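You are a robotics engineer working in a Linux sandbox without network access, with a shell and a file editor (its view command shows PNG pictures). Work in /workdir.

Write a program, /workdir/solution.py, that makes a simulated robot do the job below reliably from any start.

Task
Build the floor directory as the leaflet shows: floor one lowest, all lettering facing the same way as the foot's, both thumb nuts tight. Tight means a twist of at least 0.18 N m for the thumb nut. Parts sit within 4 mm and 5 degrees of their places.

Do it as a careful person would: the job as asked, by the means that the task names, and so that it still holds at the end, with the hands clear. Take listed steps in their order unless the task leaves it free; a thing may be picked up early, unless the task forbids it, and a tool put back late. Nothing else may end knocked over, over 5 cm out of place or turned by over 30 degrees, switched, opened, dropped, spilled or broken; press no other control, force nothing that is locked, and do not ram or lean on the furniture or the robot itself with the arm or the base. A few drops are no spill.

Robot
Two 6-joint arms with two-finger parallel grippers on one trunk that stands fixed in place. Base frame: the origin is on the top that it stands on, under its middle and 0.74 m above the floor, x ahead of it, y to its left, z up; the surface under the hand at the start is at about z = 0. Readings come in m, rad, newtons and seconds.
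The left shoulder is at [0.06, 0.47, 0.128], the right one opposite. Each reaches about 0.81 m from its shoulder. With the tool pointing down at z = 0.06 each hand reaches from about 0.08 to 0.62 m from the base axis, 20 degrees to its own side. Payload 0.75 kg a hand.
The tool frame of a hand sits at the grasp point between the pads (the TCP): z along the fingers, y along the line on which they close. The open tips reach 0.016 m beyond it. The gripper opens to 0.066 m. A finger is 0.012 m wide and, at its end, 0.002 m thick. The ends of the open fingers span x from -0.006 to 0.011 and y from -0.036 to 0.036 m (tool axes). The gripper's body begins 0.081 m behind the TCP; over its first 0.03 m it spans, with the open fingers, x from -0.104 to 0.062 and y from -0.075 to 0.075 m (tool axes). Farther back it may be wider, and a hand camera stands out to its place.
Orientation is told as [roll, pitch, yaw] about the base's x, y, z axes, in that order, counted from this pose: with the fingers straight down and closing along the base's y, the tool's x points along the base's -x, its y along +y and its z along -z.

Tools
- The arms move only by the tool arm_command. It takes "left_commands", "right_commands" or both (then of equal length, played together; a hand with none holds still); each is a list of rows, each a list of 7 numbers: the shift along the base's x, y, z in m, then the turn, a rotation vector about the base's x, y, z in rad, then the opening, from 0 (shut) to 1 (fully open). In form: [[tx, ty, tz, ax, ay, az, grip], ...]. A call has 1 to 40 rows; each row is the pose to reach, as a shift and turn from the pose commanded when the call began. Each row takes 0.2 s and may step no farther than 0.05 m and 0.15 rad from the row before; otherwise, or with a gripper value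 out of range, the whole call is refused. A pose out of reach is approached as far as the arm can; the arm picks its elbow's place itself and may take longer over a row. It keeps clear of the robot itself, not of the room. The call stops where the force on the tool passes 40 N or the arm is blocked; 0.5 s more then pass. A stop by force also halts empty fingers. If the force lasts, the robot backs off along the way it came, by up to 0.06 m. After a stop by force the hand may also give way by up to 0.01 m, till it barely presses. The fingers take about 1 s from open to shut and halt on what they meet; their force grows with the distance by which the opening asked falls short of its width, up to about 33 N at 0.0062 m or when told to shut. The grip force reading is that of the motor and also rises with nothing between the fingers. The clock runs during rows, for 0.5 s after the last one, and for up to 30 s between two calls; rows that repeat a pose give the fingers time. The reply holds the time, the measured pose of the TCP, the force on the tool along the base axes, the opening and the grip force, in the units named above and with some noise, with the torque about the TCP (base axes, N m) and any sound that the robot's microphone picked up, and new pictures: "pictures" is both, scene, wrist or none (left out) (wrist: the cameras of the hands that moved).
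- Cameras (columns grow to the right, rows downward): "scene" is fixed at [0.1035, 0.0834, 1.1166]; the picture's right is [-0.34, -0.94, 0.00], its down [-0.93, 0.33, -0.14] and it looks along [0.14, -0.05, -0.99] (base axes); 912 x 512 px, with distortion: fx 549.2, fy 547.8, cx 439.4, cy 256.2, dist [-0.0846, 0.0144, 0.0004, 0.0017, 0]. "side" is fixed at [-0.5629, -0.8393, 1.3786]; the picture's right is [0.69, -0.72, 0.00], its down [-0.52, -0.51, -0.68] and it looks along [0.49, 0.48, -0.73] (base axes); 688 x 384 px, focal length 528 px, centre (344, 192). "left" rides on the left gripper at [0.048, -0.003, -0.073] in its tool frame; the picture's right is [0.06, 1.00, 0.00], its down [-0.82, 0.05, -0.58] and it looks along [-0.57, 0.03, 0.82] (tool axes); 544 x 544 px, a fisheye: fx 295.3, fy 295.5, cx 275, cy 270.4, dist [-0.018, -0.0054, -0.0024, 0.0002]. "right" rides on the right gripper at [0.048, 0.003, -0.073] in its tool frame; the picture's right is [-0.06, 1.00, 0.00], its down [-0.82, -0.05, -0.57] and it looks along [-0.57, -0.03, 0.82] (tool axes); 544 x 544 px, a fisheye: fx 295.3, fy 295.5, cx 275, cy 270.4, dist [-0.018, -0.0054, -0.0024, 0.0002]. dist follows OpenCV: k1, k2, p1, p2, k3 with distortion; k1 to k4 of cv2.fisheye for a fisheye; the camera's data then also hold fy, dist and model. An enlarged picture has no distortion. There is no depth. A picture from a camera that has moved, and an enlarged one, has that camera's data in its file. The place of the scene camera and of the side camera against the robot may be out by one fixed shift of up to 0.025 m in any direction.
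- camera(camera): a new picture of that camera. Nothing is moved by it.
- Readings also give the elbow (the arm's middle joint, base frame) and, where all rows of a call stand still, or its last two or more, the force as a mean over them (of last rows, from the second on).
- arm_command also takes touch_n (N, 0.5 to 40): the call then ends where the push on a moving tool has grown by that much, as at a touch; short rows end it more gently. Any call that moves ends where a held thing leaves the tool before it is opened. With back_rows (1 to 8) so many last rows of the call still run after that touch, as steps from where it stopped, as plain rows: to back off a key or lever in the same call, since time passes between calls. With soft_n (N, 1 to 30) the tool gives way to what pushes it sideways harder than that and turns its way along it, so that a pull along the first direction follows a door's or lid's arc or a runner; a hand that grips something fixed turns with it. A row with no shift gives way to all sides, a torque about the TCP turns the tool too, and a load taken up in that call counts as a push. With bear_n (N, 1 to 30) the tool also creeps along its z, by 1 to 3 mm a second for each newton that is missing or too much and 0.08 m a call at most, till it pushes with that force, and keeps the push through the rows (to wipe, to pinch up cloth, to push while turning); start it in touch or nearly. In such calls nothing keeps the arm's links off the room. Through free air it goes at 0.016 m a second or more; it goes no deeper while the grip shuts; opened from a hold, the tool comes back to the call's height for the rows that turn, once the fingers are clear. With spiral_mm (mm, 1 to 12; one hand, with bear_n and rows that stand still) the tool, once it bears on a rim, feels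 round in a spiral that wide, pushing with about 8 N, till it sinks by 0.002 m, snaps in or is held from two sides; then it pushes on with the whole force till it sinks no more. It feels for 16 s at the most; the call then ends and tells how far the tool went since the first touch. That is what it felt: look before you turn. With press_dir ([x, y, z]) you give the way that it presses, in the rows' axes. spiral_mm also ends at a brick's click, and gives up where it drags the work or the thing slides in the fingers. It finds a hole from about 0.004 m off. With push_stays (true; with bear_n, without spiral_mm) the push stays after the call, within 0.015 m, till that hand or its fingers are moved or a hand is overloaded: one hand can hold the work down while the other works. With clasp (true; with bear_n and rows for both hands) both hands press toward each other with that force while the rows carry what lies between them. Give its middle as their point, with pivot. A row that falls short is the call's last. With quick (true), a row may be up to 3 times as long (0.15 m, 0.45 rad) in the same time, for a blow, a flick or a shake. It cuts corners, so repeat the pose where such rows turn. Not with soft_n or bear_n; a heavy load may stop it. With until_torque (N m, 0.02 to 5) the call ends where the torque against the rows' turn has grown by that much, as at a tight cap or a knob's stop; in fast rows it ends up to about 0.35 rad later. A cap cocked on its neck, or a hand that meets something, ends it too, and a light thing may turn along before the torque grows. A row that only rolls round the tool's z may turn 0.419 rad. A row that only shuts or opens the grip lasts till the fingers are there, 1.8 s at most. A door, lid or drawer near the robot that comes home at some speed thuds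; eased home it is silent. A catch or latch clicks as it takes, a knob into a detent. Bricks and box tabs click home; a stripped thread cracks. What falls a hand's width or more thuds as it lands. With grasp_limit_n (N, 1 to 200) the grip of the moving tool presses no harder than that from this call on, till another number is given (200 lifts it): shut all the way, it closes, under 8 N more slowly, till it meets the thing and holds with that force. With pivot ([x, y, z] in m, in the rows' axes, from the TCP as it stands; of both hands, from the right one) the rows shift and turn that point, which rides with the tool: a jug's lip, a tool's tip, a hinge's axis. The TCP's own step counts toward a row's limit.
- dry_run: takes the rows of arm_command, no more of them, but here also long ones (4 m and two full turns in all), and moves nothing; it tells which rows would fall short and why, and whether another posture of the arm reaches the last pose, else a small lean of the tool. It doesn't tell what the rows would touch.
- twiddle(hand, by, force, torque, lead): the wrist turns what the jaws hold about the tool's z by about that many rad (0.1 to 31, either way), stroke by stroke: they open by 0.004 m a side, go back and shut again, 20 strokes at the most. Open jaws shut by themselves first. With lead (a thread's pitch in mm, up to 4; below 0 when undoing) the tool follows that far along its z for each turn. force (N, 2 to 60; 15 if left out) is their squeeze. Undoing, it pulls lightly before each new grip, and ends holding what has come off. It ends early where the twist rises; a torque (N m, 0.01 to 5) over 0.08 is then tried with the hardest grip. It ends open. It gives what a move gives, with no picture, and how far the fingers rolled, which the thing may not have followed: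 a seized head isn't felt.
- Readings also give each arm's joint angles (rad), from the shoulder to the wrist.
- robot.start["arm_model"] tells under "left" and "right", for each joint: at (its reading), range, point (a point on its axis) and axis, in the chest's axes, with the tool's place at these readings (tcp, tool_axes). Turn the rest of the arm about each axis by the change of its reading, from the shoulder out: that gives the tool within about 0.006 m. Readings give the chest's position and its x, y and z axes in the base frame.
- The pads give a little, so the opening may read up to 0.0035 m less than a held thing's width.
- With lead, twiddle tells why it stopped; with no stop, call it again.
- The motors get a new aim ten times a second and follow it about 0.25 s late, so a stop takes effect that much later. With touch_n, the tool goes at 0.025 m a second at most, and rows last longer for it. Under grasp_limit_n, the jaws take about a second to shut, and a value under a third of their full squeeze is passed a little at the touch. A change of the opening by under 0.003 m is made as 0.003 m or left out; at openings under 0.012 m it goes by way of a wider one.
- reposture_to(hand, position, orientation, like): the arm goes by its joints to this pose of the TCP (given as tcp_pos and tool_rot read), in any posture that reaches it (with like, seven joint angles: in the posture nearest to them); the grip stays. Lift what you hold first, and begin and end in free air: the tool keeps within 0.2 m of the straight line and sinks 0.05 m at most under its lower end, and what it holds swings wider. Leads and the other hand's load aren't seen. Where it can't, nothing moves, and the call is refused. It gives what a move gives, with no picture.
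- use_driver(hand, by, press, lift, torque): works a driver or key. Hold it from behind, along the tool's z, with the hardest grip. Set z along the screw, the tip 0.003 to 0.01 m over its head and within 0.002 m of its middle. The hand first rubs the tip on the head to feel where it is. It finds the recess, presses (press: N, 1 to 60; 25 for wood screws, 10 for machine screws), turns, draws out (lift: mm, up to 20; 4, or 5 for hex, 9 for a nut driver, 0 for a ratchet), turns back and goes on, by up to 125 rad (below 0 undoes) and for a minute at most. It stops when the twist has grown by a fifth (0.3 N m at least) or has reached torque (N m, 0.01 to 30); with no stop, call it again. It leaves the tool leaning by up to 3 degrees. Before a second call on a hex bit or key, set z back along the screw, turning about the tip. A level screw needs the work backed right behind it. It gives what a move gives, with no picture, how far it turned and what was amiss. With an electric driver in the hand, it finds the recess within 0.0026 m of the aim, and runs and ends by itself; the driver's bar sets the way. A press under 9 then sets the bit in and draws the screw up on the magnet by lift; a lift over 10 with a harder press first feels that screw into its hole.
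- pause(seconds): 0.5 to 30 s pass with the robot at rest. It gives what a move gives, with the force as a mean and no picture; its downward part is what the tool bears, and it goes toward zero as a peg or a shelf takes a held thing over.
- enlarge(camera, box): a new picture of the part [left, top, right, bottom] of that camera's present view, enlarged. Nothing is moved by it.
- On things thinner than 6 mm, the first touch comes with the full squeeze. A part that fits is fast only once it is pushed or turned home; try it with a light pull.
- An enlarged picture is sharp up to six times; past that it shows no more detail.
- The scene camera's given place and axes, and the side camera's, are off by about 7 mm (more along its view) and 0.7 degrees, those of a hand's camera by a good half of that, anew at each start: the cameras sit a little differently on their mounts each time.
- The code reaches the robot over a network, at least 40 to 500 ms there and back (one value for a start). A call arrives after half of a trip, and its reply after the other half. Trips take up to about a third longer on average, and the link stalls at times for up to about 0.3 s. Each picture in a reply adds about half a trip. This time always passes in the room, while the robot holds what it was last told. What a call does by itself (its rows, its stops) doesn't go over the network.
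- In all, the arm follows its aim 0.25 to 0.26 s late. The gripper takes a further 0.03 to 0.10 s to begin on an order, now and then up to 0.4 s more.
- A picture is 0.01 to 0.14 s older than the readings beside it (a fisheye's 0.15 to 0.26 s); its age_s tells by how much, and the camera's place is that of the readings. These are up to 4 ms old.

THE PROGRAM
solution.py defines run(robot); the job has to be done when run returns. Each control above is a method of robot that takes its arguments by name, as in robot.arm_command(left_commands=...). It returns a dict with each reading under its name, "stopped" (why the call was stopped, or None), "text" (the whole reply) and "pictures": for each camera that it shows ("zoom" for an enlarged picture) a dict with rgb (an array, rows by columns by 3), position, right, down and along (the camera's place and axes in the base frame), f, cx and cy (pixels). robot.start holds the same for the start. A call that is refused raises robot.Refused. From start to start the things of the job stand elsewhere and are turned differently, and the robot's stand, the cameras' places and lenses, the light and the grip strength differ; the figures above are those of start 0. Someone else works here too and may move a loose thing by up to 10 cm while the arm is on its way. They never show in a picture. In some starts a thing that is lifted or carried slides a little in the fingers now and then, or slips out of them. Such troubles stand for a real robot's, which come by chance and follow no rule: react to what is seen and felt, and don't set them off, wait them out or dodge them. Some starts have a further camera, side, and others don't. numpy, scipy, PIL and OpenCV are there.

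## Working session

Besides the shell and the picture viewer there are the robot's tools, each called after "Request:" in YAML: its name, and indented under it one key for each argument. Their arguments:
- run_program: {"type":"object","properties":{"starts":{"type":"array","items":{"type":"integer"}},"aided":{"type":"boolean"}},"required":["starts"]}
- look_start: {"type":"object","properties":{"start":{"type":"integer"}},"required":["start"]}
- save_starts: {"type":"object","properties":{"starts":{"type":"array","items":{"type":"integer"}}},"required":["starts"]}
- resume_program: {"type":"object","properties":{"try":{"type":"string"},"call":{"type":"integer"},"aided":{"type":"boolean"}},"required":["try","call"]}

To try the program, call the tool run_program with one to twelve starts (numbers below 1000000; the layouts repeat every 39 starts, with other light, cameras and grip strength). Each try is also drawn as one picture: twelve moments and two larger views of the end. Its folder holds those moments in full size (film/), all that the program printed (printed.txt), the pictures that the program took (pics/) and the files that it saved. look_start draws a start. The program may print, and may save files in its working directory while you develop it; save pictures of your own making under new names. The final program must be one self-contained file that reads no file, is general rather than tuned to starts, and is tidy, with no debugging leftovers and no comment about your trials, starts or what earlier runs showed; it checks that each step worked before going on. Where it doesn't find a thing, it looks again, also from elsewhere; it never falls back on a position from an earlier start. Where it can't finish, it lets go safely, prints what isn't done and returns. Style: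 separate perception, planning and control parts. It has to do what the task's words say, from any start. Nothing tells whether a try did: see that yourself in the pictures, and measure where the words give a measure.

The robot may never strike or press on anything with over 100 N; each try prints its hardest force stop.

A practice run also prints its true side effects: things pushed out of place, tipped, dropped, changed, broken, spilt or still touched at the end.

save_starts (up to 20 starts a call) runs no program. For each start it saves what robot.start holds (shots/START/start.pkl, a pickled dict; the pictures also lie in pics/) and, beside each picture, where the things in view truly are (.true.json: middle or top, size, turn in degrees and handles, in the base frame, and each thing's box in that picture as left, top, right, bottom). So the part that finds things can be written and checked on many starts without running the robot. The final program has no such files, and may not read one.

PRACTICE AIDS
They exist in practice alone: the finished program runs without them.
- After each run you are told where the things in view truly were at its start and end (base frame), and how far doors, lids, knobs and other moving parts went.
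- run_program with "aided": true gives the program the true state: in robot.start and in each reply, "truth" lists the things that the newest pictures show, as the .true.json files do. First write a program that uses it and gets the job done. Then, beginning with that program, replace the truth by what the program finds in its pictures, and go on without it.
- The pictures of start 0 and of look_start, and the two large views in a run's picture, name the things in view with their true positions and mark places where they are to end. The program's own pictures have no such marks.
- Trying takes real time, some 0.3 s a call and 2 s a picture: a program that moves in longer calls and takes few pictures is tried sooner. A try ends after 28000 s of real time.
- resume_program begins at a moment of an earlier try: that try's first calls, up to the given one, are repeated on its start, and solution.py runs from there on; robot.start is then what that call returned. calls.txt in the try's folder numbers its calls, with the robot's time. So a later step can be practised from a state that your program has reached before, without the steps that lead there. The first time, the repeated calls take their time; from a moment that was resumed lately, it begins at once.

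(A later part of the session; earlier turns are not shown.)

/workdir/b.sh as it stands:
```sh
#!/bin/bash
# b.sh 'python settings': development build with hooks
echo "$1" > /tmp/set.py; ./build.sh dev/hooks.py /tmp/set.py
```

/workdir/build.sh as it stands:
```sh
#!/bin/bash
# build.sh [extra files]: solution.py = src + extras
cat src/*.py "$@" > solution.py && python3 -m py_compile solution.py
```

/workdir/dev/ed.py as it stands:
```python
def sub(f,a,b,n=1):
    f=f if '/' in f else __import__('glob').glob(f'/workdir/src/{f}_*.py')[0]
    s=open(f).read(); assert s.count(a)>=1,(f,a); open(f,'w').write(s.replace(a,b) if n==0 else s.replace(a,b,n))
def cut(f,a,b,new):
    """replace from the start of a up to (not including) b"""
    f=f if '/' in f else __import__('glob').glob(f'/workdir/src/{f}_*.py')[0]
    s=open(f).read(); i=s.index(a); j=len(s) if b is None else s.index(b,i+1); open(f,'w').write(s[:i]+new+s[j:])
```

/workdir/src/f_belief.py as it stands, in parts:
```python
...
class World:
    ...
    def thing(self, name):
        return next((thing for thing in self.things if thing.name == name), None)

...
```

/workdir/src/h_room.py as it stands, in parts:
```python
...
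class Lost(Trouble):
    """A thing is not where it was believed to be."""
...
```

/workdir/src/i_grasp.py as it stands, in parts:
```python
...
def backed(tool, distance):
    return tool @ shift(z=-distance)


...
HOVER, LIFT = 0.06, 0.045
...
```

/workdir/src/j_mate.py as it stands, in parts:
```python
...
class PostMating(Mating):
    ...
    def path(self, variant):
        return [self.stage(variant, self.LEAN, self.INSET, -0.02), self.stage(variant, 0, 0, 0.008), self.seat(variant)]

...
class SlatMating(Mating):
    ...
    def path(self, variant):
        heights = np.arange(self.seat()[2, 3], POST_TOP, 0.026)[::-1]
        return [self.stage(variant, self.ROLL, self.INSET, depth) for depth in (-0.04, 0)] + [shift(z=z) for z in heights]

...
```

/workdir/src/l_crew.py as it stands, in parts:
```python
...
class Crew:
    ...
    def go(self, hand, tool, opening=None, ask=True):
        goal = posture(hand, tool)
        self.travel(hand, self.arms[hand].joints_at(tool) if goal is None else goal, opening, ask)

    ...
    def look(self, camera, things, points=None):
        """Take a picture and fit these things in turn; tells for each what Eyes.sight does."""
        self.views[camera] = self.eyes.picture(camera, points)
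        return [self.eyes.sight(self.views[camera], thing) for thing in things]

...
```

```bash
cd /workdir; cat src/l_crew.py
```

```text
# ======================================================================================================
# Control: skills of the two arms and their cameras
# ======================================================================================================

IN_FINGERS = spread((1.5, 0.2, 1.5), (2, 1.5, 0.7))
SLIDE = spread((2, 0.05, 2), (0.7, 1.5, 0.2))


def corners_of(thing):
    return np.vstack([apply(thing.pose @ pose, half * BOX_CORNERS) for pose, half in thing.shape.blocks])


class Crew:
    """Travels, looks, picks up, hands over and lets go."""

    def __init__(self, robot):
        self.world = World(robot.start)
        self.eyes = Eyes(robot, self.world)
        self.survey = Survey(self.world, self.eyes)
        self.arms = {hand: Arm(robot, self.world, hand) for hand in HANDS}
        self.widths, self.views, self.homes, self.tight, self.shunned = {}, {}, {}, set(), []

    def travel(self, hand, goal, opening=None, ask=True):
        """Move to joint angles by a free way; the other arm makes room if need be and ask allows it."""
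        arm, world = self.arms[hand], self.world
        arm.regain_aim()
        gap = max(arm.limb.gap, opening or 0)
        for last_chance in (not ask, True):
            room = Room(world, hand, gap)
            crowded = room.clearance(goal) < min(0.07, Room(world, hand, gap, alone=True).clearance(goal) - 0.001)
            route = None if crowded and not last_chance else Route(room, arm.limb.joints, goal).find()
            if route or last_chance:
                break
            self.park(other_hand(hand), ask=False)
        if not route:
            raise NoWay(f"no free way for the {hand} arm")
        arm.opening = arm.opening if opening is None else opening
        arm.follow(route[1:])
        if not arm.aim_known:
            arm.regain_aim()
            arm.follow(route[-1:])

    def go(self, hand, tool, opening=None, ask=True):
        goal = posture(hand, tool)
        self.travel(hand, self.arms[hand].joints_at(tool) if goal is None else goal, opening, ask)

    def park(self, hand, ask=True):
        if norm(difference(parking_pose(hand), self.arms[hand].tool.pose)) > 0.03:
            self.go(hand, parking_pose(hand), ask=ask)

    def watch(self, hand, points, distance, wish, keep_off=()):
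        """Bring an empty hand's camera to where it shows the points; False if there is no such place."""
        joints = viewpoint(self.world, self.eyes, hand, points, distance, wish, keep_off)
        with contextlib.suppress(NoWay):
            if joints is not None:
                self.travel(hand, joints, OPENING, ask=False)
                return True
        return False

    def look(self, camera, things, points=None):
        """Take a picture and fit these things in turn; tells for each what Eyes.sight does."""
        self.views[camera] = self.eyes.picture(camera, points)
        return [self.eyes.sight(self.views[camera], thing) for thing in things]

    def empty_hands(self, spot):
        hands = [hand for hand in HANDS if not self.world.load(hand)]
        return sorted(hands, key=lambda hand: norm(SHOULDER[hand][:2] - spot[:2]))

    def look_closely(self, thing, wish):
        """Bring a hand's camera close to a thing; gives the hand, or None."""
        points = corners_of(thing) + 0.001 * EZ
        return next((hand for hand in self.empty_hands(points.mean(0)) if self.watch(hand, points, 0.24, wish)), None)

    def find_groove(self, post):
        """Look at a post's ends from two sides, and settle by the notch in them which way its groove faces."""
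        axis, rays, support = post.pose[:3, 2], [], np.zeros(4)
        for _ in range(2):
            hand = self.look_closely(post, end_on(rays, axis))
            if hand:
                rays.append(unit(apply(post.pose, middle_of(POST)) - self.world.cameras[hand].pose[:3, 3]))
                end = POST_LENGTH * (rays[-1] @ axis < 0)
                view = self.eyes.picture(hand, apply(post.pose, boxes([end * EZ], 0.02)))
                support += self.survey.notches(view, post, end)
        post.reframe(QUARTERS[int(np.argmax(support))])

    def holder_of(self, thing):
        return next((hand for hand in HANDS if self.world.load(hand) is thing), None)

    def held(self, hand):
        return Grasp(inverse(self.world.load(hand).local), self.widths[hand], 0.0)

    def grips(self, hand):
        """Whether the fingers stand as wide as what they should hold."""
        return -0.0045 < self.arms[hand].limb.gap - self.widths[hand] < 0.003

    def close_on(self, hand, thing, grasp, ask=True):
        """Approach a thing by sight and shut the fingers on it."""
        arm, support = self.arms[hand], thing.parent if thing.parent in self.world.things else None
        self.go(hand, backed(thing.pose @ grasp.pose, HOVER), open_gap(grasp.width), ask)
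        for distance in (0.02, 0.0):
            view = self.eyes.picture(hand)
            if support:
                self.eyes.sight(view, support, loaded=True)
            if self.eyes.sight(view, thing) is False:
                raise Lost(thing)
            if support and support.shape is RACK and self.survey.slots_off(view, support)[1, 3]:
                raise Lost(support)
            arm.line(backed(thing.pose @ grasp.pose, distance), pace=0.4)
        arm.settle(thing.pose @ grasp.pose, [PAD], across=0.0015, height=0.002, tries=2)
        arm.grip(0)
        if not grasp.width - 0.0045 < arm.limb.gap < grasp.width + 0.0015:
            self.let_go(hand, grasp.width)
            raise Lost(thing)
        if support:
            self.homes[thing] = thing.attachment()
        # The fingers centre the thing and square it up; along their faces it stays where it was seen.
        slip = difference(inverse(arm.tool.pose) @ thing.pose @ grasp.pose, np.eye(4)) * (1, 0, 1, 0, 1, 0)
        thing.attach(arm.tool, small_move(slip) @ inverse(grasp.pose), IN_FINGERS, pivot=grasp.pose @ shift(*PAD))
        self.widths[hand] = grasp.width

    def let_go(self, hand, width, retreat=None):
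        arm = self.arms[hand]
        arm.grip(open_gap(width))
        arm.line(backed(arm.tool.pose, 0.05) if retreat is None else retreat, rest=0)

    def pick(self, hand, thing, grasp):
        self.close_on(hand, thing, grasp)
        arm = self.arms[hand]
        arm.line(raised(arm.tool.pose, LIFT), pace=0.3)
        self.get_clear(hand)
        self.look(hand, [thing])

    def get_clear(self, hand):
        """Lift a load, or draw an empty hand back, from whatever it is near."""
        arm, room, loaded = self.arms[hand], Room(self.world, hand, alone=True), self.world.load(hand)
        with contextlib.suppress(NoWay):
            for _ in range(12 if loaded else 2):
                if room.clearance(arm.limb.joints) < 0.003:
                    arm.line(raised(arm.tool.pose, 0.02) if loaded else backed(arm.tool.pose, 0.02), pace=0.25, free=False)

    def hand_over(self, giver, thing, grasp, pose):
        width = self.widths[giver]
        self.go(giver, pose @ inverse(thing.local))
        thing.loosen(SLIDE)
        self.close_on(other_hand(giver), thing, grasp, ask=False)
        self.let_go(giver, width)

    def set_down(self, hand, thing, pose):
        arm = self.arms[hand]
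        self.go(hand, raised(pose, LIFT) @ inverse(thing.local))
        thing.loosen(SLIDE)
        self.look(hand, [thing])
        arm.settle(raised(pose, 0.006) @ inverse(thing.local), [PAD], across=0.003, height=0.001, tries=2)
        arm.line(raised(pose, -0.001) @ inverse(thing.local), pace=0.15, free=False)
        thing.attach(None, pose, spread((2.5, 2.5, 0.4), (0.1, 0.1, 3)), pivot=frame(pose[:3, :3].T))
        self.let_go(hand, self.widths[hand])

    def drag(self, thing, transfer):
        """Draw a part that can't be picked up where it lies into the open. It has to be found again after that."""
        plan = None if thing.parent else transfer.drag()
        if plan is None:
            raise Trouble(f"no way to pick up the {thing.name}")
        hand, touch, move = plan
        arm, step = self.arms[hand], min(corners_of(thing)[:, 2].min(), 0.008)
        self.go(hand, backed(thing.pose @ touch, HOVER), 0.0)
        self.look(hand, [thing])
        tool = thing.pose @ touch
        arm.settle(raised(tool, 0.008), [TIP], 0.002, 0.002, tries=2)
        arm.line(raised(tool, -0.004), pace=0.15, free=False)
        thing.local = shift(*move) @ thing.local
        arm.line(shift(*move) @ raised(tool, -0.004 - step), pace=0.2, free=False)
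        arm.line(raised(arm.tool.pose, LIFT))
        raise Lost(thing)

    def centre(self, mating):
        """Draw a built part into its place: the open fingers stand where it ought to be, and close lightly."""
        hand, grasp, variant = mating.easiest()
        self.go(hand, mating.tools(variant, grasp)[0], open_gap(grasp.width))
        self.look(hand, [mating.thing])
        self.arms[hand].settle(mating.foot.pose @ mating.seat(variant) @ grasp.pose, [PAD], across=0.0007, tries=6)
        self.arms[hand].grip(0, LIGHT_GRIP)
        self.let_go(hand, grasp.width)

    def bring(self, thing, mating):
        """Get a thing into a hand that can mate it; gives the hand and the variant of the mating."""
        transfer = Transfer(self.world, thing, mating)
        for _ in range(8):
            hand = self.holder_of(thing)
            if hand is None:
                hand, grasp = transfer.pick(thing.pose, self.shunned) or self.drag(thing, transfer)
                self.shunned.append((hand, grasp))
                self.pick(hand, thing, grasp)
                self.shunned = []
            held = self.held(hand)
            cost, variant = mating.options(hand, [held])[0]
            if cost < np.inf and cost <= transfer.change_cost(hand, held) + 3:
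                return hand, variant
            spot = transfer.relay(hand, held) if thing.shape is NUT and held.pose[2, 2] < -0.6 else None
            meeting = transfer.handover(hand, held) if spot is None else None
            if spot is not None:
                self.set_down(hand, thing, spot)
            elif meeting:
                self.hand_over(hand, thing, *meeting)
            elif cost < np.inf:
                return hand, variant
            else:
                break
        raise Trouble(f"no fit grasp on the {thing.name}")


class Recovery:
    """After a trouble: frees the hands, and finds again whatever is no longer where it was."""

    SPOTS = [(x, y) for x in (0.15, 0.32, 0.5) for y in (-0.48, -0.24, 0, 0.24, 0.48)]
    FALLEN = spread(2, 1.5)

    def __init__(self, crew):
        self.crew, self.world, self.eyes, self.survey = crew, crew.world, crew.eyes, crew.survey

    def clear_up(self, doubted, landings):
        """Doubted is a list of things that were missed; landings(thing) tells where on the foot one may have landed."""
        for hand in HANDS:
            self.free(hand)
        self.survey.follow_moves(self.eyes.picture("scene"))
        self.park()
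        missed = self.survey.follow_moves(self.eyes.picture("scene")) + doubted + self.survey.astray()
        for support in dict.fromkeys(thing.base() for thing in missed if thing.base().shape not in LOOSE_PARTS):
            self.follow(support)
        for part in dict.fromkeys(thing for thing in missed if thing.shape in LOOSE_PARTS):
            if self.crew.holder_of(part):
                self.find_in_hand(part)
            else:
                self.find_fallen(part, landings(part))

    def park(self):
        for hand in HANDS:
            self.crew.park(hand)

    def free(self, hand):
        """Notice a load that is gone, open an empty hand, and get clear of the work."""
        arm = self.crew.arms[hand]
        arm.call("pause", seconds=1.0)
        if self.world.load(hand) and not self.crew.grips(hand):
            self.survey.lose(self.world.load(hand), self.world.load(hand).pose[:3, 3])
        with contextlib.suppress(Stopped):
            if not self.world.load(hand) and arm.opening < arm.limb.gap + 0.002 < OPENING:
                arm.grip(open_gap(arm.limb.gap))
        with contextlib.suppress(Stopped):
            self.crew.get_clear(hand)

    def put_away(self, hand):
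        """Set a hand's load down on the table, and park the hand."""
        self.free(hand)
        if self.world.load(hand):
            place = resting_place(self.world, hand, self.crew.held(hand))
            if place is None:
                raise NoWay(f"no room to set the {self.world.load(hand).name} down")
            self.crew.set_down(hand, self.world.load(hand), place)
        self.crew.park(hand)

    def follow(self, support):
        """Find the foot, the rack or the holder where it was, or pushed elsewhere."""
        was = support.attachment()
        for number, view in enumerate(self.views(support.pose[:3, 3])):
            reach = 0.25 if number < 3 else 2.0
            if self.eyes.sight(view, support, loaded=True, least=0.7) or self.survey.relocate(view, support, reach):
                hand = self.crew.look_closely(support, dipping(60))
                if not hand or self.eyes.sight(self.eyes.picture(hand), support, loaded=True) is not False:
                    return
                support.attach(*was)
        raise Trouble(f"the {support.name} is nowhere to be seen")

    def find_in_hand(self, part):
        view = self.eyes.picture(self.crew.holder_of(part))
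        swings = [part.pivot @ frame(rot_y(angle * DEG)) @ inverse(part.pivot) for angle in range(-90, 91, 10)]
        part.loosen(Eyes.SLIPPED)
        part.local = part.local @ self.eyes.likeliest(view, part, swings)
        self.eyes.sight(view, part)

    def find_fallen(self, part, landings):
        """Look for a part on its last support and in its place on the foot, if it was last near these; then anywhere."""
        origin, homes = part.pose[:3, 3], self.crew.homes
        hunt, views = Hunt(self.world, part, origin), self.views(origin)
        hunt.add(next(views))
        if part.parent:
            homes[part] = part.attachment()
        for place in ([homes[part]] if part in homes else []) + landings:
            part.attach(*place)
            if norm((part.pose[:3, 3] - origin)[:2]) < 0.1 and self.is_there(part):
                return
        self.survey.lose(part, origin)
        for view in views:
            hunt.add(view)
            if self.track_down(hunt):
                return
            self.survey.lose(part, origin)
        raise Trouble(f"the {part.name} is nowhere to be seen")

    def is_there(self, part):
        """Whether a close look shows a part on its support."""
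        hand = self.crew.look_closely(part, facing(part.parent.pose[:3, 1]))
        if not hand:
            return False
        view = self.eyes.picture(hand)
        self.eyes.sight(view, part.parent, loaded=True)
        part.loosen(Eyes.SLACK.get(part.parent.shape, spread((1, 1, 2), 0.5)))
        seen = self.eyes.sight(self.eyes.picture(hand, corners_of(part)), part, least=0.7)
        return bool(seen) and shows_its_colour(self.world, view, part)

    def track_down(self, hunt):
        """Look from two sides at the likeliest spot; True if the part is there."""
        part, rough, rays = hunt.thing, hunt.likeliest_axis(), []
        if rough is None:
            return False
        part.attach(None, hunt.poses(*rough)[0], self.FALLEN)
        for _ in range(2):
            hand = self.crew.look_closely(part, from_elsewhere(rays, rough[1] * (part.shape is not NUT)))
            if hand:
                hunt.add(self.eyes.picture(hand))
                view = self.eyes.picture(hand, boxes(corners_of(part), 0.012))
                hunt.add_close_up(view)
                rays.append(unit(rough[0] - self.world.cameras[hand].pose[:3, 3]))
        axis = hunt.likeliest_axis() if rays else None
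        pose = hunt.best_pose(axis) if axis and norm(axis[0] - rough[0]) < 0.04 else None
        if pose is None:
            return False
        part.attach(None, pose, self.FALLEN, shift(*middle_of(part.shape)))
        self.eyes.sight(view, part)
        self.survey.orient(view, part)
        part.local = raised(part.local, max(-corners_of(part)[:, 2].min(), 0))
        if part.shape is POST:
            self.crew.find_groove(part)
        return True

    def views(self, origin):
        """Pictures of the table, first round a point, then ever farther off."""
        self.park()
        yield self.eyes.picture("scene")
        farther = sorted(self.SPOTS, key=lambda spot: norm(spot - origin[:2]))
        for number, spot in enumerate([origin[:2]] * 2 + farther):
            points = (*spot, 0) + BOX_CORNERS * (0.1, 0.1, 0)
            for hand in self.crew.empty_hands(spot)[::-1 if number == 1 else 1]:
                if self.crew.watch(hand, points, 0.36, dipping(70)):
                    yield self.eyes.picture(hand)
                    break
```

```bash
cd /workdir; cat > /tmp/e.py <<'E'
import sys; sys.path.insert(0,'dev')
from ed import *
sub('l','''        self.go(hand, backed(thing.pose @ touch, HOVER), 0.0)
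        self.look(hand, [thing])
''','''        self.go(hand, backed(thing.pose @ touch, HOVER), 0.0)
        if False in self.look(hand, [thing]):
            raise Lost(thing)
''')
E
python3 /tmp/e.py; rm -rf src_bak_037; cp -r src src_bak_037; ./b.sh 'QUIT=False'
```

```text
(no output)
```

Request:
run_program:
  starts: [208,209,213,214,215,216,229,231,232,233]

```text
start 208: the program ran to its end; ended at 1378 s after 797 calls; force stops 0; side effects: none; picture: runs/037_start208/film.png
truly, at the start (base frame, m): grooved post middle [0.198, -0.194, 0.123], turned -179.0 degrees; grooved post middle [0.199, -0.264, 0.123], turned -89.0 degrees; top rail middle [0.258, -0.399, 0.01], turned -23.0 degrees; floor slat middle [0.327, 0.373, 0.019], turned -120.0 degrees; floor slat middle [0.249, 0.418, 0.019], turned -120.0 degrees; floor slat middle [0.379, 0.343, 0.019], turned -120.0 degrees; floor slat middle [0.275, 0.403, 0.019], turned -120.0 degrees; floor slat middle [0.223, 0.433, 0.019], turned -120.0 degrees; floor slat middle [0.353, 0.358, 0.019], turned -120.0 degrees; floor slat middle [0.301, 0.388, 0.019], turned -120.0 degrees; welcome plate middle [0.405, 0.328, 0.029], turned -120.0 degrees; thumb nut middle [0.461, 0.028, 0.009], turned 76.0 degrees; thumb nut middle [0.451, -0.24, 0.009], turned -25.0 degrees; sign foot middle [0.33, 0.03, 0.018], turned -90.0 degrees; post holder middle [0.199, -0.229, 0.015], turned -89.0 degrees; slat holder middle [0.314, 0.38, 0.007], turned -120.0 degrees
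truly, at the end (base frame, m): grooved post middle [0.33, -0.078, 0.125], turned 89.0 degrees; grooved post middle [0.33, 0.138, 0.125], turned -90.0 degrees; top rail middle [0.33, 0.03, 0.23], turned -90.0 degrees; floor slat middle [0.33, 0.03, 0.049], turned -90.0 degrees; floor slat middle [0.33, 0.03, 0.075], turned -90.0 degrees; floor slat middle [0.33, 0.03, 0.101], turned -90.0 degrees; floor slat middle [0.33, 0.031, 0.127], turned -90.0 degrees; floor slat middle [0.329, 0.031, 0.153], turned -90.0 degrees; floor slat middle [0.329, 0.031, 0.179], turned -90.0 degrees; floor slat middle [0.329, 0.031, 0.205], turned -90.0 degrees; welcome plate middle [0.33, 0.03, 0.252], turned -90.0 degrees; thumb nut middle [0.329, 0.138, 0.238], turned 77.0 degrees; thumb nut middle [0.329, -0.078, 0.238], turned -137.0 degrees; slat holder middle [0.312, 0.381, 0.007], turned -120.0 degrees
lean -0.7 done ['last look'] 797 1378

start 209: the program ran to its end; ended at 1269 s after 811 calls; force stops 0; side effects: none; picture: runs/037_start209/film.png
truly, at the start (base frame, m): grooved post middle [0.192, -0.185, 0.123], turned 144.0 degrees; grooved post middle [0.151, -0.242, 0.123], turned -126.0 degrees; top rail middle [0.431, -0.25, 0.01], turned -113.0 degrees; floor slat middle [0.321, 0.327, 0.019], turned -100.0 degrees; floor slat middle [0.232, 0.342, 0.019], turned -100.0 degrees; floor slat middle [0.38, 0.317, 0.019], turned -100.0 degrees; floor slat middle [0.261, 0.337, 0.019], turned -100.0 degrees; floor slat middle [0.202, 0.347, 0.019], turned -100.0 degrees; floor slat middle [0.35, 0.322, 0.019], turned -100.0 degrees; floor slat middle [0.291, 0.332, 0.019], turned -100.0 degrees; welcome plate middle [0.409, 0.311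, 0.029], turned -100.0 degrees; thumb nut middle [0.425, 0.055, 0.009], turned -102.0 degrees; thumb nut middle [0.275, -0.2, 0.009], turned 2.0 degrees; slat holder middle [0.306, 0.329, 0.007], turned -100.0 degrees; post holder middle [0.171, -0.214, 0.015], turned -126.0 degrees; sign foot middle [0.33, 0.03, 0.018], turned -90.0 degrees
truly, at the end (base frame, m): grooved post middle [0.33, -0.078, 0.125], turned 90.0 degrees; grooved post middle [0.33, 0.138, 0.125], turned -91.0 degrees; top rail middle [0.33, 0.03, 0.23], turned 91.0 degrees; floor slat middle [0.33, 0.03, 0.049], turned -90.0 degrees; floor slat middle [0.33, 0.03, 0.075], turned -90.0 degrees; floor slat middle [0.33, 0.03, 0.101], turned -90.0 degrees; floor slat middle [0.33, 0.031, 0.127], turned -90.0 degrees; floor slat middle [0.33, 0.031, 0.153], turned -90.0 degrees; floor slat middle [0.33, 0.031, 0.179], turned -90.0 degrees; floor slat middle [0.33, 0.03, 0.205], turned -90.0 degrees; welcome plate middle [0.33, 0.031, 0.252], turned -89.0 degrees; thumb nut middle [0.33, 0.138, 0.238], turned -6.0 degrees; thumb nut middle [0.33, -0.079, 0.238], turned 157.0 degrees; slat holder middle [0.306, 0.33, 0.007], turned -100.0 degrees
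retry plate; lean 1.2 done ['last look'] 811 1269

start 213: the program ran to its end; ended at 1682 s after 853 calls; force stops 0; side effects: none; picture: runs/037_start213/film.png
truly, at the start (base frame, m): grooved post middle [0.166, -0.259, 0.123], turned -149.0 degrees; grooved post middle [0.202, -0.318, 0.123], turned -59.0 degrees; top rail middle [0.463, -0.496, 0.01], turned 177.0 degrees; floor slat middle [0.352, 0.29, 0.019], turned -78.0 degrees; floor slat middle [0.264, 0.272, 0.019], turned -78.0 degrees; floor slat middle [0.411, 0.302, 0.019], turned -78.0 degrees; floor slat middle [0.293, 0.278, 0.019], turned -78.0 degrees; floor slat middle [0.234, 0.266, 0.019], turned -78.0 degrees; floor slat middle [0.381, 0.296, 0.019], turned -78.0 degrees; floor slat middle [0.323, 0.284, 0.019], turned -78.0 degrees; welcome plate middle [0.44, 0.308, 0.029], turned -78.0 degrees; thumb nut middle [0.153, -0.016, 0.009], turned -166.0 degrees; thumb nut middle [0.076, -0.28, 0.009], turned -174.0 degrees; slat holder middle [0.337, 0.287, 0.007], turned -78.0 degrees; sign foot middle [0.33, -0.07, 0.018], turned -90.0 degrees; leaflet middle [0.555, -0.161, 0.133], turned -106.0 degrees
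truly, at the end (base frame, m): grooved post middle [0.33, -0.178, 0.125], turned 89.0 degrees; grooved post middle [0.33, 0.038, 0.125], turned -91.0 degrees; top rail middle [0.329, -0.07, 0.23], turned 90.0 degrees; floor slat middle [0.33, -0.07, 0.049], turned -90.0 degrees; floor slat middle [0.33, -0.069, 0.075], turned -90.0 degrees; floor slat middle [0.33, -0.07, 0.101], turned -90.0 degrees; floor slat middle [0.33, -0.069, 0.127], turned -90.0 degrees; floor slat middle [0.33, -0.069, 0.153], turned -90.0 degrees; floor slat middle [0.33, -0.069, 0.179], turned -90.0 degrees; floor slat middle [0.33, -0.069, 0.205], turned -90.0 degrees; welcome plate middle [0.33, -0.07, 0.252], turned -90.0 degrees; thumb nut middle [0.33, -0.178, 0.238], turned 100.0 degrees; thumb nut middle [0.33, 0.039, 0.238], turned -137.0 degrees; slat holder middle [0.336, 0.287, 0.007], turned -78.0 degrees; post holder middle [0.184, -0.289, 0.015], turned -59.0 degrees
lean -0.6 done ['last look'] 853 1682

start 214: the program ran to its end; ended at 1617 s after 900 calls; force stops 0; side effects: none; picture: runs/037_start214/film.png
truly, at the start (base frame, m): grooved post middle [0.275, -0.307, 0.123], turned -173.0 degrees; grooved post middle [0.283, -0.376, 0.123], turned -83.0 degrees; top rail middle [0.388, -0.482, 0.01], turned 15.0 degrees; floor slat middle [0.212, 0.238, 0.019], turned -122.0 degrees; floor slat middle [0.136, 0.287, 0.019], turned -122.0 degrees; floor slat middle [0.263, 0.206, 0.019], turned -122.0 degrees; floor slat middle [0.161, 0.271, 0.019], turned -122.0 degrees; floor slat middle [0.111, 0.303, 0.019], turned -122.0 degrees; floor slat middle [0.237, 0.222, 0.019], turned -122.0 degrees; floor slat middle [0.187, 0.254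, 0.019], turned -122.0 degrees; welcome plate middle [0.288, 0.19, 0.029], turned -122.0 degrees; thumb nut middle [0.095, -0.187, 0.009], turned 65.0 degrees; thumb nut middle [0.163, -0.128, 0.009], turned -61.0 degrees; sign foot middle [0.33, -0.07, 0.018], turned -90.0 degrees; slat holder middle [0.199, 0.246, 0.007], turned -122.0 degrees; leaflet middle [0.603, -0.022, 0.133], turned -87.0 degrees
truly, at the end (base frame, m): grooved post middle [0.33, -0.178, 0.125], turned 90.0 degrees; grooved post middle [0.33, 0.038, 0.125], turned -91.0 degrees; top rail middle [0.328, -0.071, 0.23], turned -90.0 degrees; floor slat middle [0.33, -0.07, 0.049], turned -90.0 degrees; floor slat middle [0.33, -0.07, 0.075], turned -90.0 degrees; floor slat middle [0.33, -0.07, 0.101], turned -90.0 degrees; floor slat middle [0.33, -0.07, 0.127], turned -90.0 degrees; floor slat middle [0.329, -0.069, 0.153], turned -90.0 degrees; floor slat middle [0.329, -0.069, 0.179], turned -90.0 degrees; floor slat middle [0.329, -0.069, 0.205], turned -90.0 degrees; welcome plate middle [0.328, -0.071, 0.252], turned -90.0 degrees; thumb nut middle [0.329, 0.038, 0.238], turned 161.0 degrees; thumb nut middle [0.329, -0.178, 0.238], turned 5.0 degrees; post holder middle [0.279, -0.342, 0.015], turned -83.0 degrees
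; recover stopped in row 7 (left hand): the held thing left  368 on rack lean -0.7 done ['last look'] 900 1616

start 215: the program ran to its end; ended at 1424 s after 831 calls; force stops 0; side effects: none; picture: runs/037_start215/film.png
truly, at the start (base frame, m): grooved post middle [0.285, -0.332, 0.123], turned 158.0 degrees; grooved post middle [0.258, -0.397, 0.123], turned -112.0 degrees; top rail middle [0.499, -0.38, 0.01], turned 136.0 degrees; floor slat middle [0.277, 0.23, 0.019], turned -100.0 degrees; floor slat middle [0.188, 0.246, 0.019], turned -100.0 degrees; floor slat middle [0.336, 0.219, 0.019], turned -100.0 degrees; floor slat middle [0.217, 0.241, 0.019], turned -100.0 degrees; floor slat middle [0.158, 0.252, 0.019], turned -100.0 degrees; floor slat middle [0.306, 0.225, 0.019], turned -100.0 degrees; floor slat middle [0.247, 0.236, 0.019], turned -100.0 degrees; welcome plate middle [0.365, 0.214, 0.029], turned -100.0 degrees; thumb nut middle [0.21, -0.161, 0.009], turned 81.0 degrees; thumb nut middle [0.212, -0.243, 0.009], turned -96.0 degrees; sign foot middle [0.33, -0.07, 0.018], turned -90.0 degrees; slat holder middle [0.262, 0.233, 0.007], turned -100.0 degrees; leaflet middle [0.624, 0.069, 0.133], turned -94.0 degrees
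truly, at the end (base frame, m): grooved post middle [0.33, -0.178, 0.125], turned 89.0 degrees; grooved post middle [0.33, 0.038, 0.125], turned -91.0 degrees; top rail middle [0.33, -0.071, 0.23], turned 90.0 degrees; floor slat middle [0.33, -0.069, 0.049], turned -90.0 degrees; floor slat middle [0.33, -0.069, 0.075], turned -90.0 degrees; floor slat middle [0.33, -0.07, 0.101], turned -90.0 degrees; floor slat middle [0.33, -0.07, 0.127], turned -90.0 degrees; floor slat middle [0.33, -0.07, 0.153], turned -90.0 degrees; floor slat middle [0.33, -0.07, 0.179], turned -90.0 degrees; floor slat middle [0.33, -0.07, 0.205], turned -90.0 degrees; welcome plate middle [0.33, -0.071, 0.252], turned -90.0 degrees; thumb nut middle [0.33, -0.178, 0.238], turned 116.0 degrees; thumb nut middle [0.33, 0.039, 0.238], turned -85.0 degrees; post holder middle [0.272, -0.365, 0.015], turned -112.0 degrees
lean -0.4 done ['last look'] 831 1424

start 216: the program ran to its end; ended at 1674 s after 816 calls; force stops 0; side effects: none; picture: runs/037_start216/film.png
truly, at the start (base frame, m): grooved post middle [0.164, -0.092, 0.123], turned -157.0 degrees; grooved post middle [0.191, -0.156, 0.123], turned -67.0 degrees; top rail middle [0.444, -0.278, 0.01], turned -95.0 degrees; floor slat middle [0.315, 0.37, 0.019], turned -92.0 degrees; floor slat middle [0.225, 0.374, 0.019], turned -92.0 degrees; floor slat middle [0.375, 0.368, 0.019], turned -92.0 degrees; floor slat middle [0.255, 0.372, 0.019], turned -92.0 degrees; floor slat middle [0.195, 0.375, 0.019], turned -92.0 degrees; floor slat middle [0.345, 0.369, 0.019], turned -92.0 degrees; floor slat middle [0.285, 0.371, 0.019], turned -92.0 degrees; welcome plate middle [0.405, 0.367,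 0.029], turned -92.0 degrees; thumb nut middle [0.357, -0.279, 0.009], turned 126.0 degrees; thumb nut middle [0.131, -0.27, 0.009], turned 86.0 degrees; slat holder middle [0.3, 0.371, 0.007], turned -92.0 degrees
truly, at the end (base frame, m): grooved post middle [0.33, -0.078, 0.125], turned 90.0 degrees; grooved post middle [0.33, 0.139, 0.125], turned -90.0 degrees; top rail middle [0.329, 0.03, 0.23], turned 90.0 degrees; floor slat middle [0.33, 0.03, 0.049], turned -90.0 degrees; floor slat middle [0.33, 0.03, 0.075], turned -90.0 degrees; floor slat middle [0.33, 0.03, 0.101], turned -90.0 degrees; floor slat middle [0.33, 0.031, 0.127], turned -90.0 degrees; floor slat middle [0.33, 0.031, 0.153], turned -90.0 degrees; floor slat middle [0.33, 0.031, 0.179], turned -90.0 degrees; floor slat middle [0.33, 0.031, 0.205], turned -90.0 degrees; welcome plate middle [0.329, 0.029, 0.252], turned -90.0 degrees; thumb nut middle [0.33, -0.079, 0.238], turned 42.0 degrees; thumb nut middle [0.33, 0.139, 0.239], turned -37.0 degrees; slat holder middle [0.299, 0.371, 0.007], turned -92.0 degrees
; recover the rail is not where it should be 422 + lean -1.0 done ['last look'] 816 1674

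start 229: the program ran to its end; ended at 1331 s after 842 calls; force stops 0; side effects: none; picture: runs/037_start229/film.png
truly, at the start (base frame, m): grooved post middle [0.14, -0.235, 0.123], turned -157.0 degrees; grooved post middle [0.167, -0.299, 0.123], turned -67.0 degrees; top rail middle [0.317, -0.34, 0.01], turned -82.0 degrees; floor slat middle [0.291, 0.316, 0.019], turned -61.0 degrees; floor slat middle [0.212, 0.273, 0.019], turned -61.0 degrees; floor slat middle [0.344, 0.345, 0.019], turned -61.0 degrees; floor slat middle [0.239, 0.288, 0.019], turned -61.0 degrees; floor slat middle [0.186, 0.259, 0.019], turned -61.0 degrees; floor slat middle [0.318, 0.331, 0.019], turned -61.0 degrees; floor slat middle [0.265, 0.302, 0.019], turned -61.0 degrees; welcome plate middle [0.37, 0.359, 0.029], turned -61.0 degrees; thumb nut middle [0.476, 0.101, 0.009], turned -63.0 degrees; thumb nut middle [0.132, -0.041, 0.009], turned -54.0 degrees; slat holder middle [0.278, 0.309, 0.007], turned -61.0 degrees; post holder middle [0.153, -0.267, 0.015], turned -67.0 degrees; sign foot middle [0.33, -0.02, 0.018], turned -90.0 degrees
truly, at the end (base frame, m): grooved post middle [0.33, -0.128, 0.125], turned 89.0 degrees; grooved post middle [0.33, 0.088, 0.125], turned -91.0 degrees; top rail middle [0.329, -0.021, 0.229], turned 90.0 degrees; floor slat middle [0.33, -0.019, 0.049], turned -90.0 degrees; floor slat middle [0.33, -0.02, 0.075], turned -90.0 degrees; floor slat middle [0.33, -0.019, 0.101], turned -90.0 degrees; floor slat middle [0.33, -0.019, 0.127], turned -90.0 degrees; floor slat middle [0.33, -0.019, 0.153], turned -90.0 degrees; floor slat middle [0.33, -0.019, 0.179], turned -90.0 degrees; floor slat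 middle [0.33, -0.019, 0.205], turned -90.0 degrees; welcome plate middle [0.329, -0.021, 0.252], turned -90.0 degrees; thumb nut middle [0.33, 0.088, 0.238], turned 39.0 degrees; thumb nut middle [0.33, -0.128, 0.238], turned 66.0 degrees; slat holder middle [0.28, 0.31, 0.007], turned -61.0 degrees
retry green; retry purple; lean -0.8 done ['last look'] 842 1331

start 231: the program ran to its end; ended at 1401 s after 856 calls; force stops 0; side effects: none; picture: runs/037_start231/film.png
truly, at the start (base frame, m): grooved post middle [0.165, -0.23, 0.123], turned -176.0 degrees; grooved post middle [0.169, -0.3, 0.123], turned -86.0 degrees; top rail middle [0.452, -0.143, 0.01], turned -83.0 degrees; floor slat middle [0.275, 0.242, 0.019], turned -87.0 degrees; floor slat middle [0.185, 0.238, 0.019], turned -87.0 degrees; floor slat middle [0.335, 0.245, 0.019], turned -87.0 degrees; floor slat middle [0.215, 0.239, 0.019], turned -87.0 degrees; floor slat middle [0.155, 0.236, 0.019], turned -87.0 degrees; floor slat middle [0.305, 0.244, 0.019], turned -87.0 degrees; floor slat middle [0.245, 0.241, 0.019], turned -87.0 degrees; welcome plate middle [0.365, 0.246, 0.029], turned -87.0 degrees; thumb nut middle [0.435, 0.052, 0.009], turned 177.0 degrees; thumb nut middle [0.367, -0.358, 0.009], turned 13.0 degrees; sign foot middle [0.33, -0.07, 0.018], turned -90.0 degrees; slat holder middle [0.26, 0.241, 0.007], turned -87.0 degrees; post holder middle [0.167, -0.265, 0.015], turned -86.0 degrees
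truly, at the end (base frame, m): grooved post middle [0.33, -0.178, 0.125], turned 89.0 degrees; grooved post middle [0.33, 0.038, 0.125], turned -91.0 degrees; top rail middle [0.331, -0.07, 0.23], turned -90.0 degrees; floor slat middle [0.33, -0.069, 0.049], turned -90.0 degrees; floor slat middle [0.33, -0.07, 0.075], turned -90.0 degrees; floor slat middle [0.33, -0.07, 0.101], turned -90.0 degrees; floor slat middle [0.33, -0.07, 0.127], turned -90.0 degrees; floor slat middle [0.33, -0.07, 0.153], turned -90.0 degrees; floor slat middle [0.33, -0.07, 0.179], turned -90.0 degrees; floor slat middle [0.33, -0.07, 0.205], turned -90.0 degrees; welcome plate middle [0.331, -0.071, 0.252], turned -90.0 degrees; thumb nut middle [0.33, 0.038, 0.238], turned -154.0 degrees; thumb nut middle [0.33, -0.178, 0.238], turned 171.0 degrees
; recover the rail is not where it should be 461 + lean 1.4 done ['last look'] 856 1401

start 232: the program ran to its end; ended at 1382 s after 787 calls; force stops 0; side effects: none; picture: runs/037_start232/film.png
truly, at the start (base frame, m): grooved post middle [0.242, -0.336, 0.123], turned -158.0 degrees; grooved post middle [0.268, -0.401, 0.123], turned -68.0 degrees; top rail middle [0.489, -0.425, 0.01], turned -132.0 degrees; floor slat middle [0.249, 0.218, 0.019], turned -119.0 degrees; floor slat middle [0.17, 0.262, 0.019], turned -119.0 degrees; floor slat middle [0.301, 0.189, 0.019], turned -119.0 degrees; floor slat middle [0.197, 0.248, 0.019], turned -119.0 degrees; floor slat middle [0.144, 0.277, 0.019], turned -119.0 degrees; floor slat middle [0.275, 0.203, 0.019], turned -119.0 degrees; floor slat middle [0.223, 0.233, 0.019], turned -119.0 degrees; welcome plate middle [0.327, 0.174, 0.029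], turned -119.0 degrees; thumb nut middle [0.418, -0.197, 0.009], turned -64.0 degrees; thumb nut middle [0.062, -0.232, 0.009], turned 51.0 degrees; sign foot middle [0.28, -0.12, 0.018], turned -90.0 degrees; slat holder middle [0.236, 0.226, 0.007], turned -119.0 degrees; leaflet middle [0.588, -0.078, 0.133], turned -90.0 degrees
truly, at the end (base frame, m): grooved post middle [0.28, -0.228, 0.125], turned 90.0 degrees; grooved post middle [0.28, -0.012, 0.125], turned -92.0 degrees; top rail middle [0.279, -0.119, 0.229], turned -90.0 degrees; floor slat middle [0.28, -0.12, 0.049], turned -90.0 degrees; floor slat middle [0.28, -0.12, 0.075], turned -90.0 degrees; floor slat middle [0.28, -0.12, 0.101], turned -90.0 degrees; floor slat middle [0.28, -0.12, 0.127], turned -90.0 degrees; floor slat middle [0.28, -0.12, 0.153], turned -90.0 degrees; floor slat middle [0.28, -0.12, 0.179], turned -90.0 degrees; floor slat middle [0.28, -0.12, 0.205], turned -90.0 degrees; welcome plate middle [0.28, -0.12, 0.252], turned -90.0 degrees; thumb nut middle [0.28, -0.012, 0.238], turned -179.0 degrees; thumb nut middle [0.28, -0.228, 0.238], turned -54.0 degrees; post holder middle [0.255, -0.369, 0.015], turned -68.0 degrees
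lean -0.4 done ['last look'] 787 1382

start 233: the program ran to its end; ended at 1616 s after 914 calls; force stops 0; side effects: none; picture: runs/037_start233/film.png
truly, at the start (base frame, m): grooved post middle [0.194, -0.319, 0.123], turned -168.0 degrees; grooved post middle [0.2, -0.39, 0.123], turned -78.0 degrees; top rail middle [0.36, -0.469, 0.01], turned 87.0 degrees; floor slat middle [0.345, 0.251, 0.019], turned -83.0 degrees; floor slat middle [0.256, 0.24, 0.019], turned -83.0 degrees; floor slat middle [0.405, 0.259, 0.019], turned -83.0 degrees; floor slat middle [0.286, 0.244, 0.019], turned -83.0 degrees; floor slat middle [0.226, 0.236, 0.019], turned -83.0 degrees; floor slat middle [0.375, 0.255, 0.019], turned -83.0 degrees; floor slat middle [0.315, 0.248, 0.019], turned -83.0 degrees; welcome plate middle [0.434, 0.263, 0.029], turned -83.0 degrees; thumb nut middle [0.209, -0.108, 0.009], turned -81.0 degrees; thumb nut middle [0.357, -0.288, 0.009], turned 99.0 degrees; sign foot middle [0.33, -0.07, 0.018], turned -90.0 degrees; slat holder middle [0.33, 0.25, 0.007], turned -83.0 degrees; leaflet middle [0.626, -0.095, 0.133], turned -93.0 degrees
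truly, at the end (base frame, m): grooved post middle [0.33, -0.178, 0.125], turned 88.0 degrees; grooved post middle [0.33, 0.038, 0.125], turned -91.0 degrees; top rail middle [0.329, -0.071, 0.229], turned -90.0 degrees; floor slat middle [0.33, -0.07, 0.049], turned -90.0 degrees; floor slat middle [0.33, -0.07, 0.075], turned -90.0 degrees; floor slat middle [0.33, -0.069, 0.101], turned -90.0 degrees; floor slat middle [0.33, -0.069, 0.127], turned -90.0 degrees; floor slat middle [0.33, -0.069, 0.153], turned -90.0 degrees; floor slat middle [0.33, -0.069, 0.179], turned -90.0 degrees; floor slat middle [0.33, -0.069, 0.205], turned -90.0 degrees; welcome plate middle [0.328, -0.07, 0.252], turned -90.0 degrees; thumb nut middle [0.33, 0.038, 0.238], turned -109.0 degrees; thumb nut middle [0.33, -0.178, 0.238], turned -166.0 degrees; post holder middle [0.201, -0.353, 0.015], turned -78.0 degrees; slat holder middle [0.329, 0.25, 0.007], turned -83.0 degrees
retry green; lean -0.5 done ['last look'] 914 1616
```

```bash
cd /workdir; grep -v " fit " runs/037_start216/log.txt | sed -n '/STEP first nut/,/STEP plate/p' | grep -E "STEP|TROUBLE|STOP|CALL|hold|WITHDRAW" | cut -c1-210; grep FINAL runs/037_start216/log.txt
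```

```text
 481 1018.1 STEP first nut
 518 1089.5  hold [ 0.7 -0.4 12.1] height 5.9 tilt 0.4 force 12 [326.8 -78.4 246.1]
 528 1107.7  hold [ 1.2 -1.2 12.4] height 5.0 tilt 0.4 force 12 [326.5 -79.1 245.7]
 541 1130.6  hold [ 1.9 -0.3 11.7] height 4.3 tilt 0.3 force 12 [325.7 -78.5 244.3]
 553 1151.7  hold [ 1.2  0.1 10.3] height 3.6 tilt 0.4 force 12 [326.4 -78.  242.2]
 564 1171.6  hold [ 0.9 -1.3 12.9] height 2.8 tilt 0.2 force 12 [326.7 -79.2 244. ]
 575 1191.3  hold [ 1.7  0.4 14.7] height 2.1 tilt 0.6 force 12 [325.9 -77.6 245.1]
 589 1216.9  hold [ 1.9 -0.3 11.2] height 1.4 tilt 0.5 force 12 [326.1 -77.8 240.9]
 600 1238.0  hold [ 2.2 -0.8 12.5] height 0.7 tilt 0.3 force 12 [325.5 -78.6 241.6]
 602 1252.3 STOP arm_command stopped in row 21 (right hand): the torque grew by the amount asked; the commanded pose is now the measured one 
 602 1252.3 TROUBLE stopped in row 21 (right hand): the torque grew by the amount asked; the commanded pose is now the measured one ['fit', 'work', 'release', 'screw_down', 'roll', '_send2', 'send']
 611 1265.3  hold [ 0.6  0.1 12.1] height -0.0 tilt 0.3 force 200 [326.9 -77.4 240.4]
 612 1266.8 STOP arm_command stopped in row 3 (right hand): the torque grew by the amount asked; the commanded pose is now the measured one 
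 612 1266.8 TROUBLE stopped in row 3 (right hand): the torque grew by the amount asked; the commanded pose is now the measured one ['fit', 'work', 'release', 'screw_down', 'roll', '_send2', 'send']
 621 1276.8 STEP second nut
 676 1394.4  hold [ 1.8  0.3 12.4] height 5.8 tilt 0.9 force 12 [327.  139.6 246.5]
 686 1413.2  hold [ 0.3 -0.2 10.6] height 5.1 tilt 0.4 force 12 [325.6 138.2 244.1]
 697 1432.8  hold [ 1.4 -0.5 13.7] height 4.5 tilt 0.6 force 12 [325.4 139.5 246.4]
 707 1450.7  hold [ 0.5 -0.9 11.9] height 3.6 tilt 0.3 force 12 [325.  138.9 243.9]
 717 1469.0  hold [ 0.6 -0.3 12.4] height 2.8 tilt 0.6 force 12 [325.6 138.6 243.6]
 728 1489.2  hold [ 1.1 -0.3 12.2] height 2.1 tilt 0.7 force 12 [325.6 139.5 242.7]
 738 1507.2  hold [-0.8 -0.5 10. ] height 1.3 tilt 0.5 force 12 [324.9 136.8 239.7]
 749 1529.2  hold [ 1.1 -0.4 11.9] height 0.6 tilt 0.5 force 12 [325.5 139.1 241. ]
 751 1548.3 STOP arm_command stopped in row 20 (left hand): the torque grew by the amount asked; the commanded pose is now the measured one 
 751 1548.3 TROUBLE stopped in row 20 (left hand): the torque grew by the amount asked; the commanded pose is now the measured one ['fit', 'work', 'release', 'screw_down', 'roll', '_send2', 'send']
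 762 1564.9  hold [ 0.8 -0.6 12.3] height -0.1 tilt 0.2 force 200 [326.  139.2 240.6]
 763 1566.2 STOP arm_command stopped in row 3 (left hand): the torque grew by the amount asked; the commanded pose is now the measured one 
 763 1566.2 TROUBLE stopped in row 3 (left hand): the torque grew by the amount asked; the commanded pose is now the measured one ['fit', 'work', 'release', 'screw_down', 'roll', '_send2', 'send']
 778 1583.9 STEP plate
 816 1673.6  FINAL rail [  0.1  -1.  219.8] [ 0.7  0.1 -0.2]
 816 1673.6  FINAL first nut [108.6  -0.5 229.6] [   0.3    0.2 -150. ]
 816 1673.6  FINAL blue [  0.   -0.3 140.3] [ 0.2  0.  -0.2]
 816 1673.6  FINAL orange [ 0.3 -0.3 62. ] [ 0.7 -0.  -0.1]
 816 1673.6  FINAL green [  0.2  -0.1 113.9] [1.3 0.  0. ]
 816 1673.6  FINAL grey [ -0.2  -0.7 192.3] [ 0.2 -0.1 -0.2]
 816 1673.6  FINAL red [ 0.2 -0.1 36.2] [ 0.3  0.  -0.1]
 816 1673.6  FINAL purple [ -0.2  -0.2 166.2] [ 0.1 -0.  -0.2]
 816 1673.6  FINAL yellow [ 0.2 -0.1 88. ] [0.5 0.  0.1]
 816 1673.6  FINAL plate [  1.   -0.6 229.7] [ 1.4  0.  -0.2]
 816 1673.6  FINAL second nut [-108.6    0.   229.6] [ -0.9  -0.5 180. ]
 816 1673.6  FINAL first post [108.1   0.5   8.3] [  0.2  -0.5 179.3]
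 816 1673.6  FINAL second post [-107.9    0.2    8.1] [ 0.4  0.  -0.3]
```

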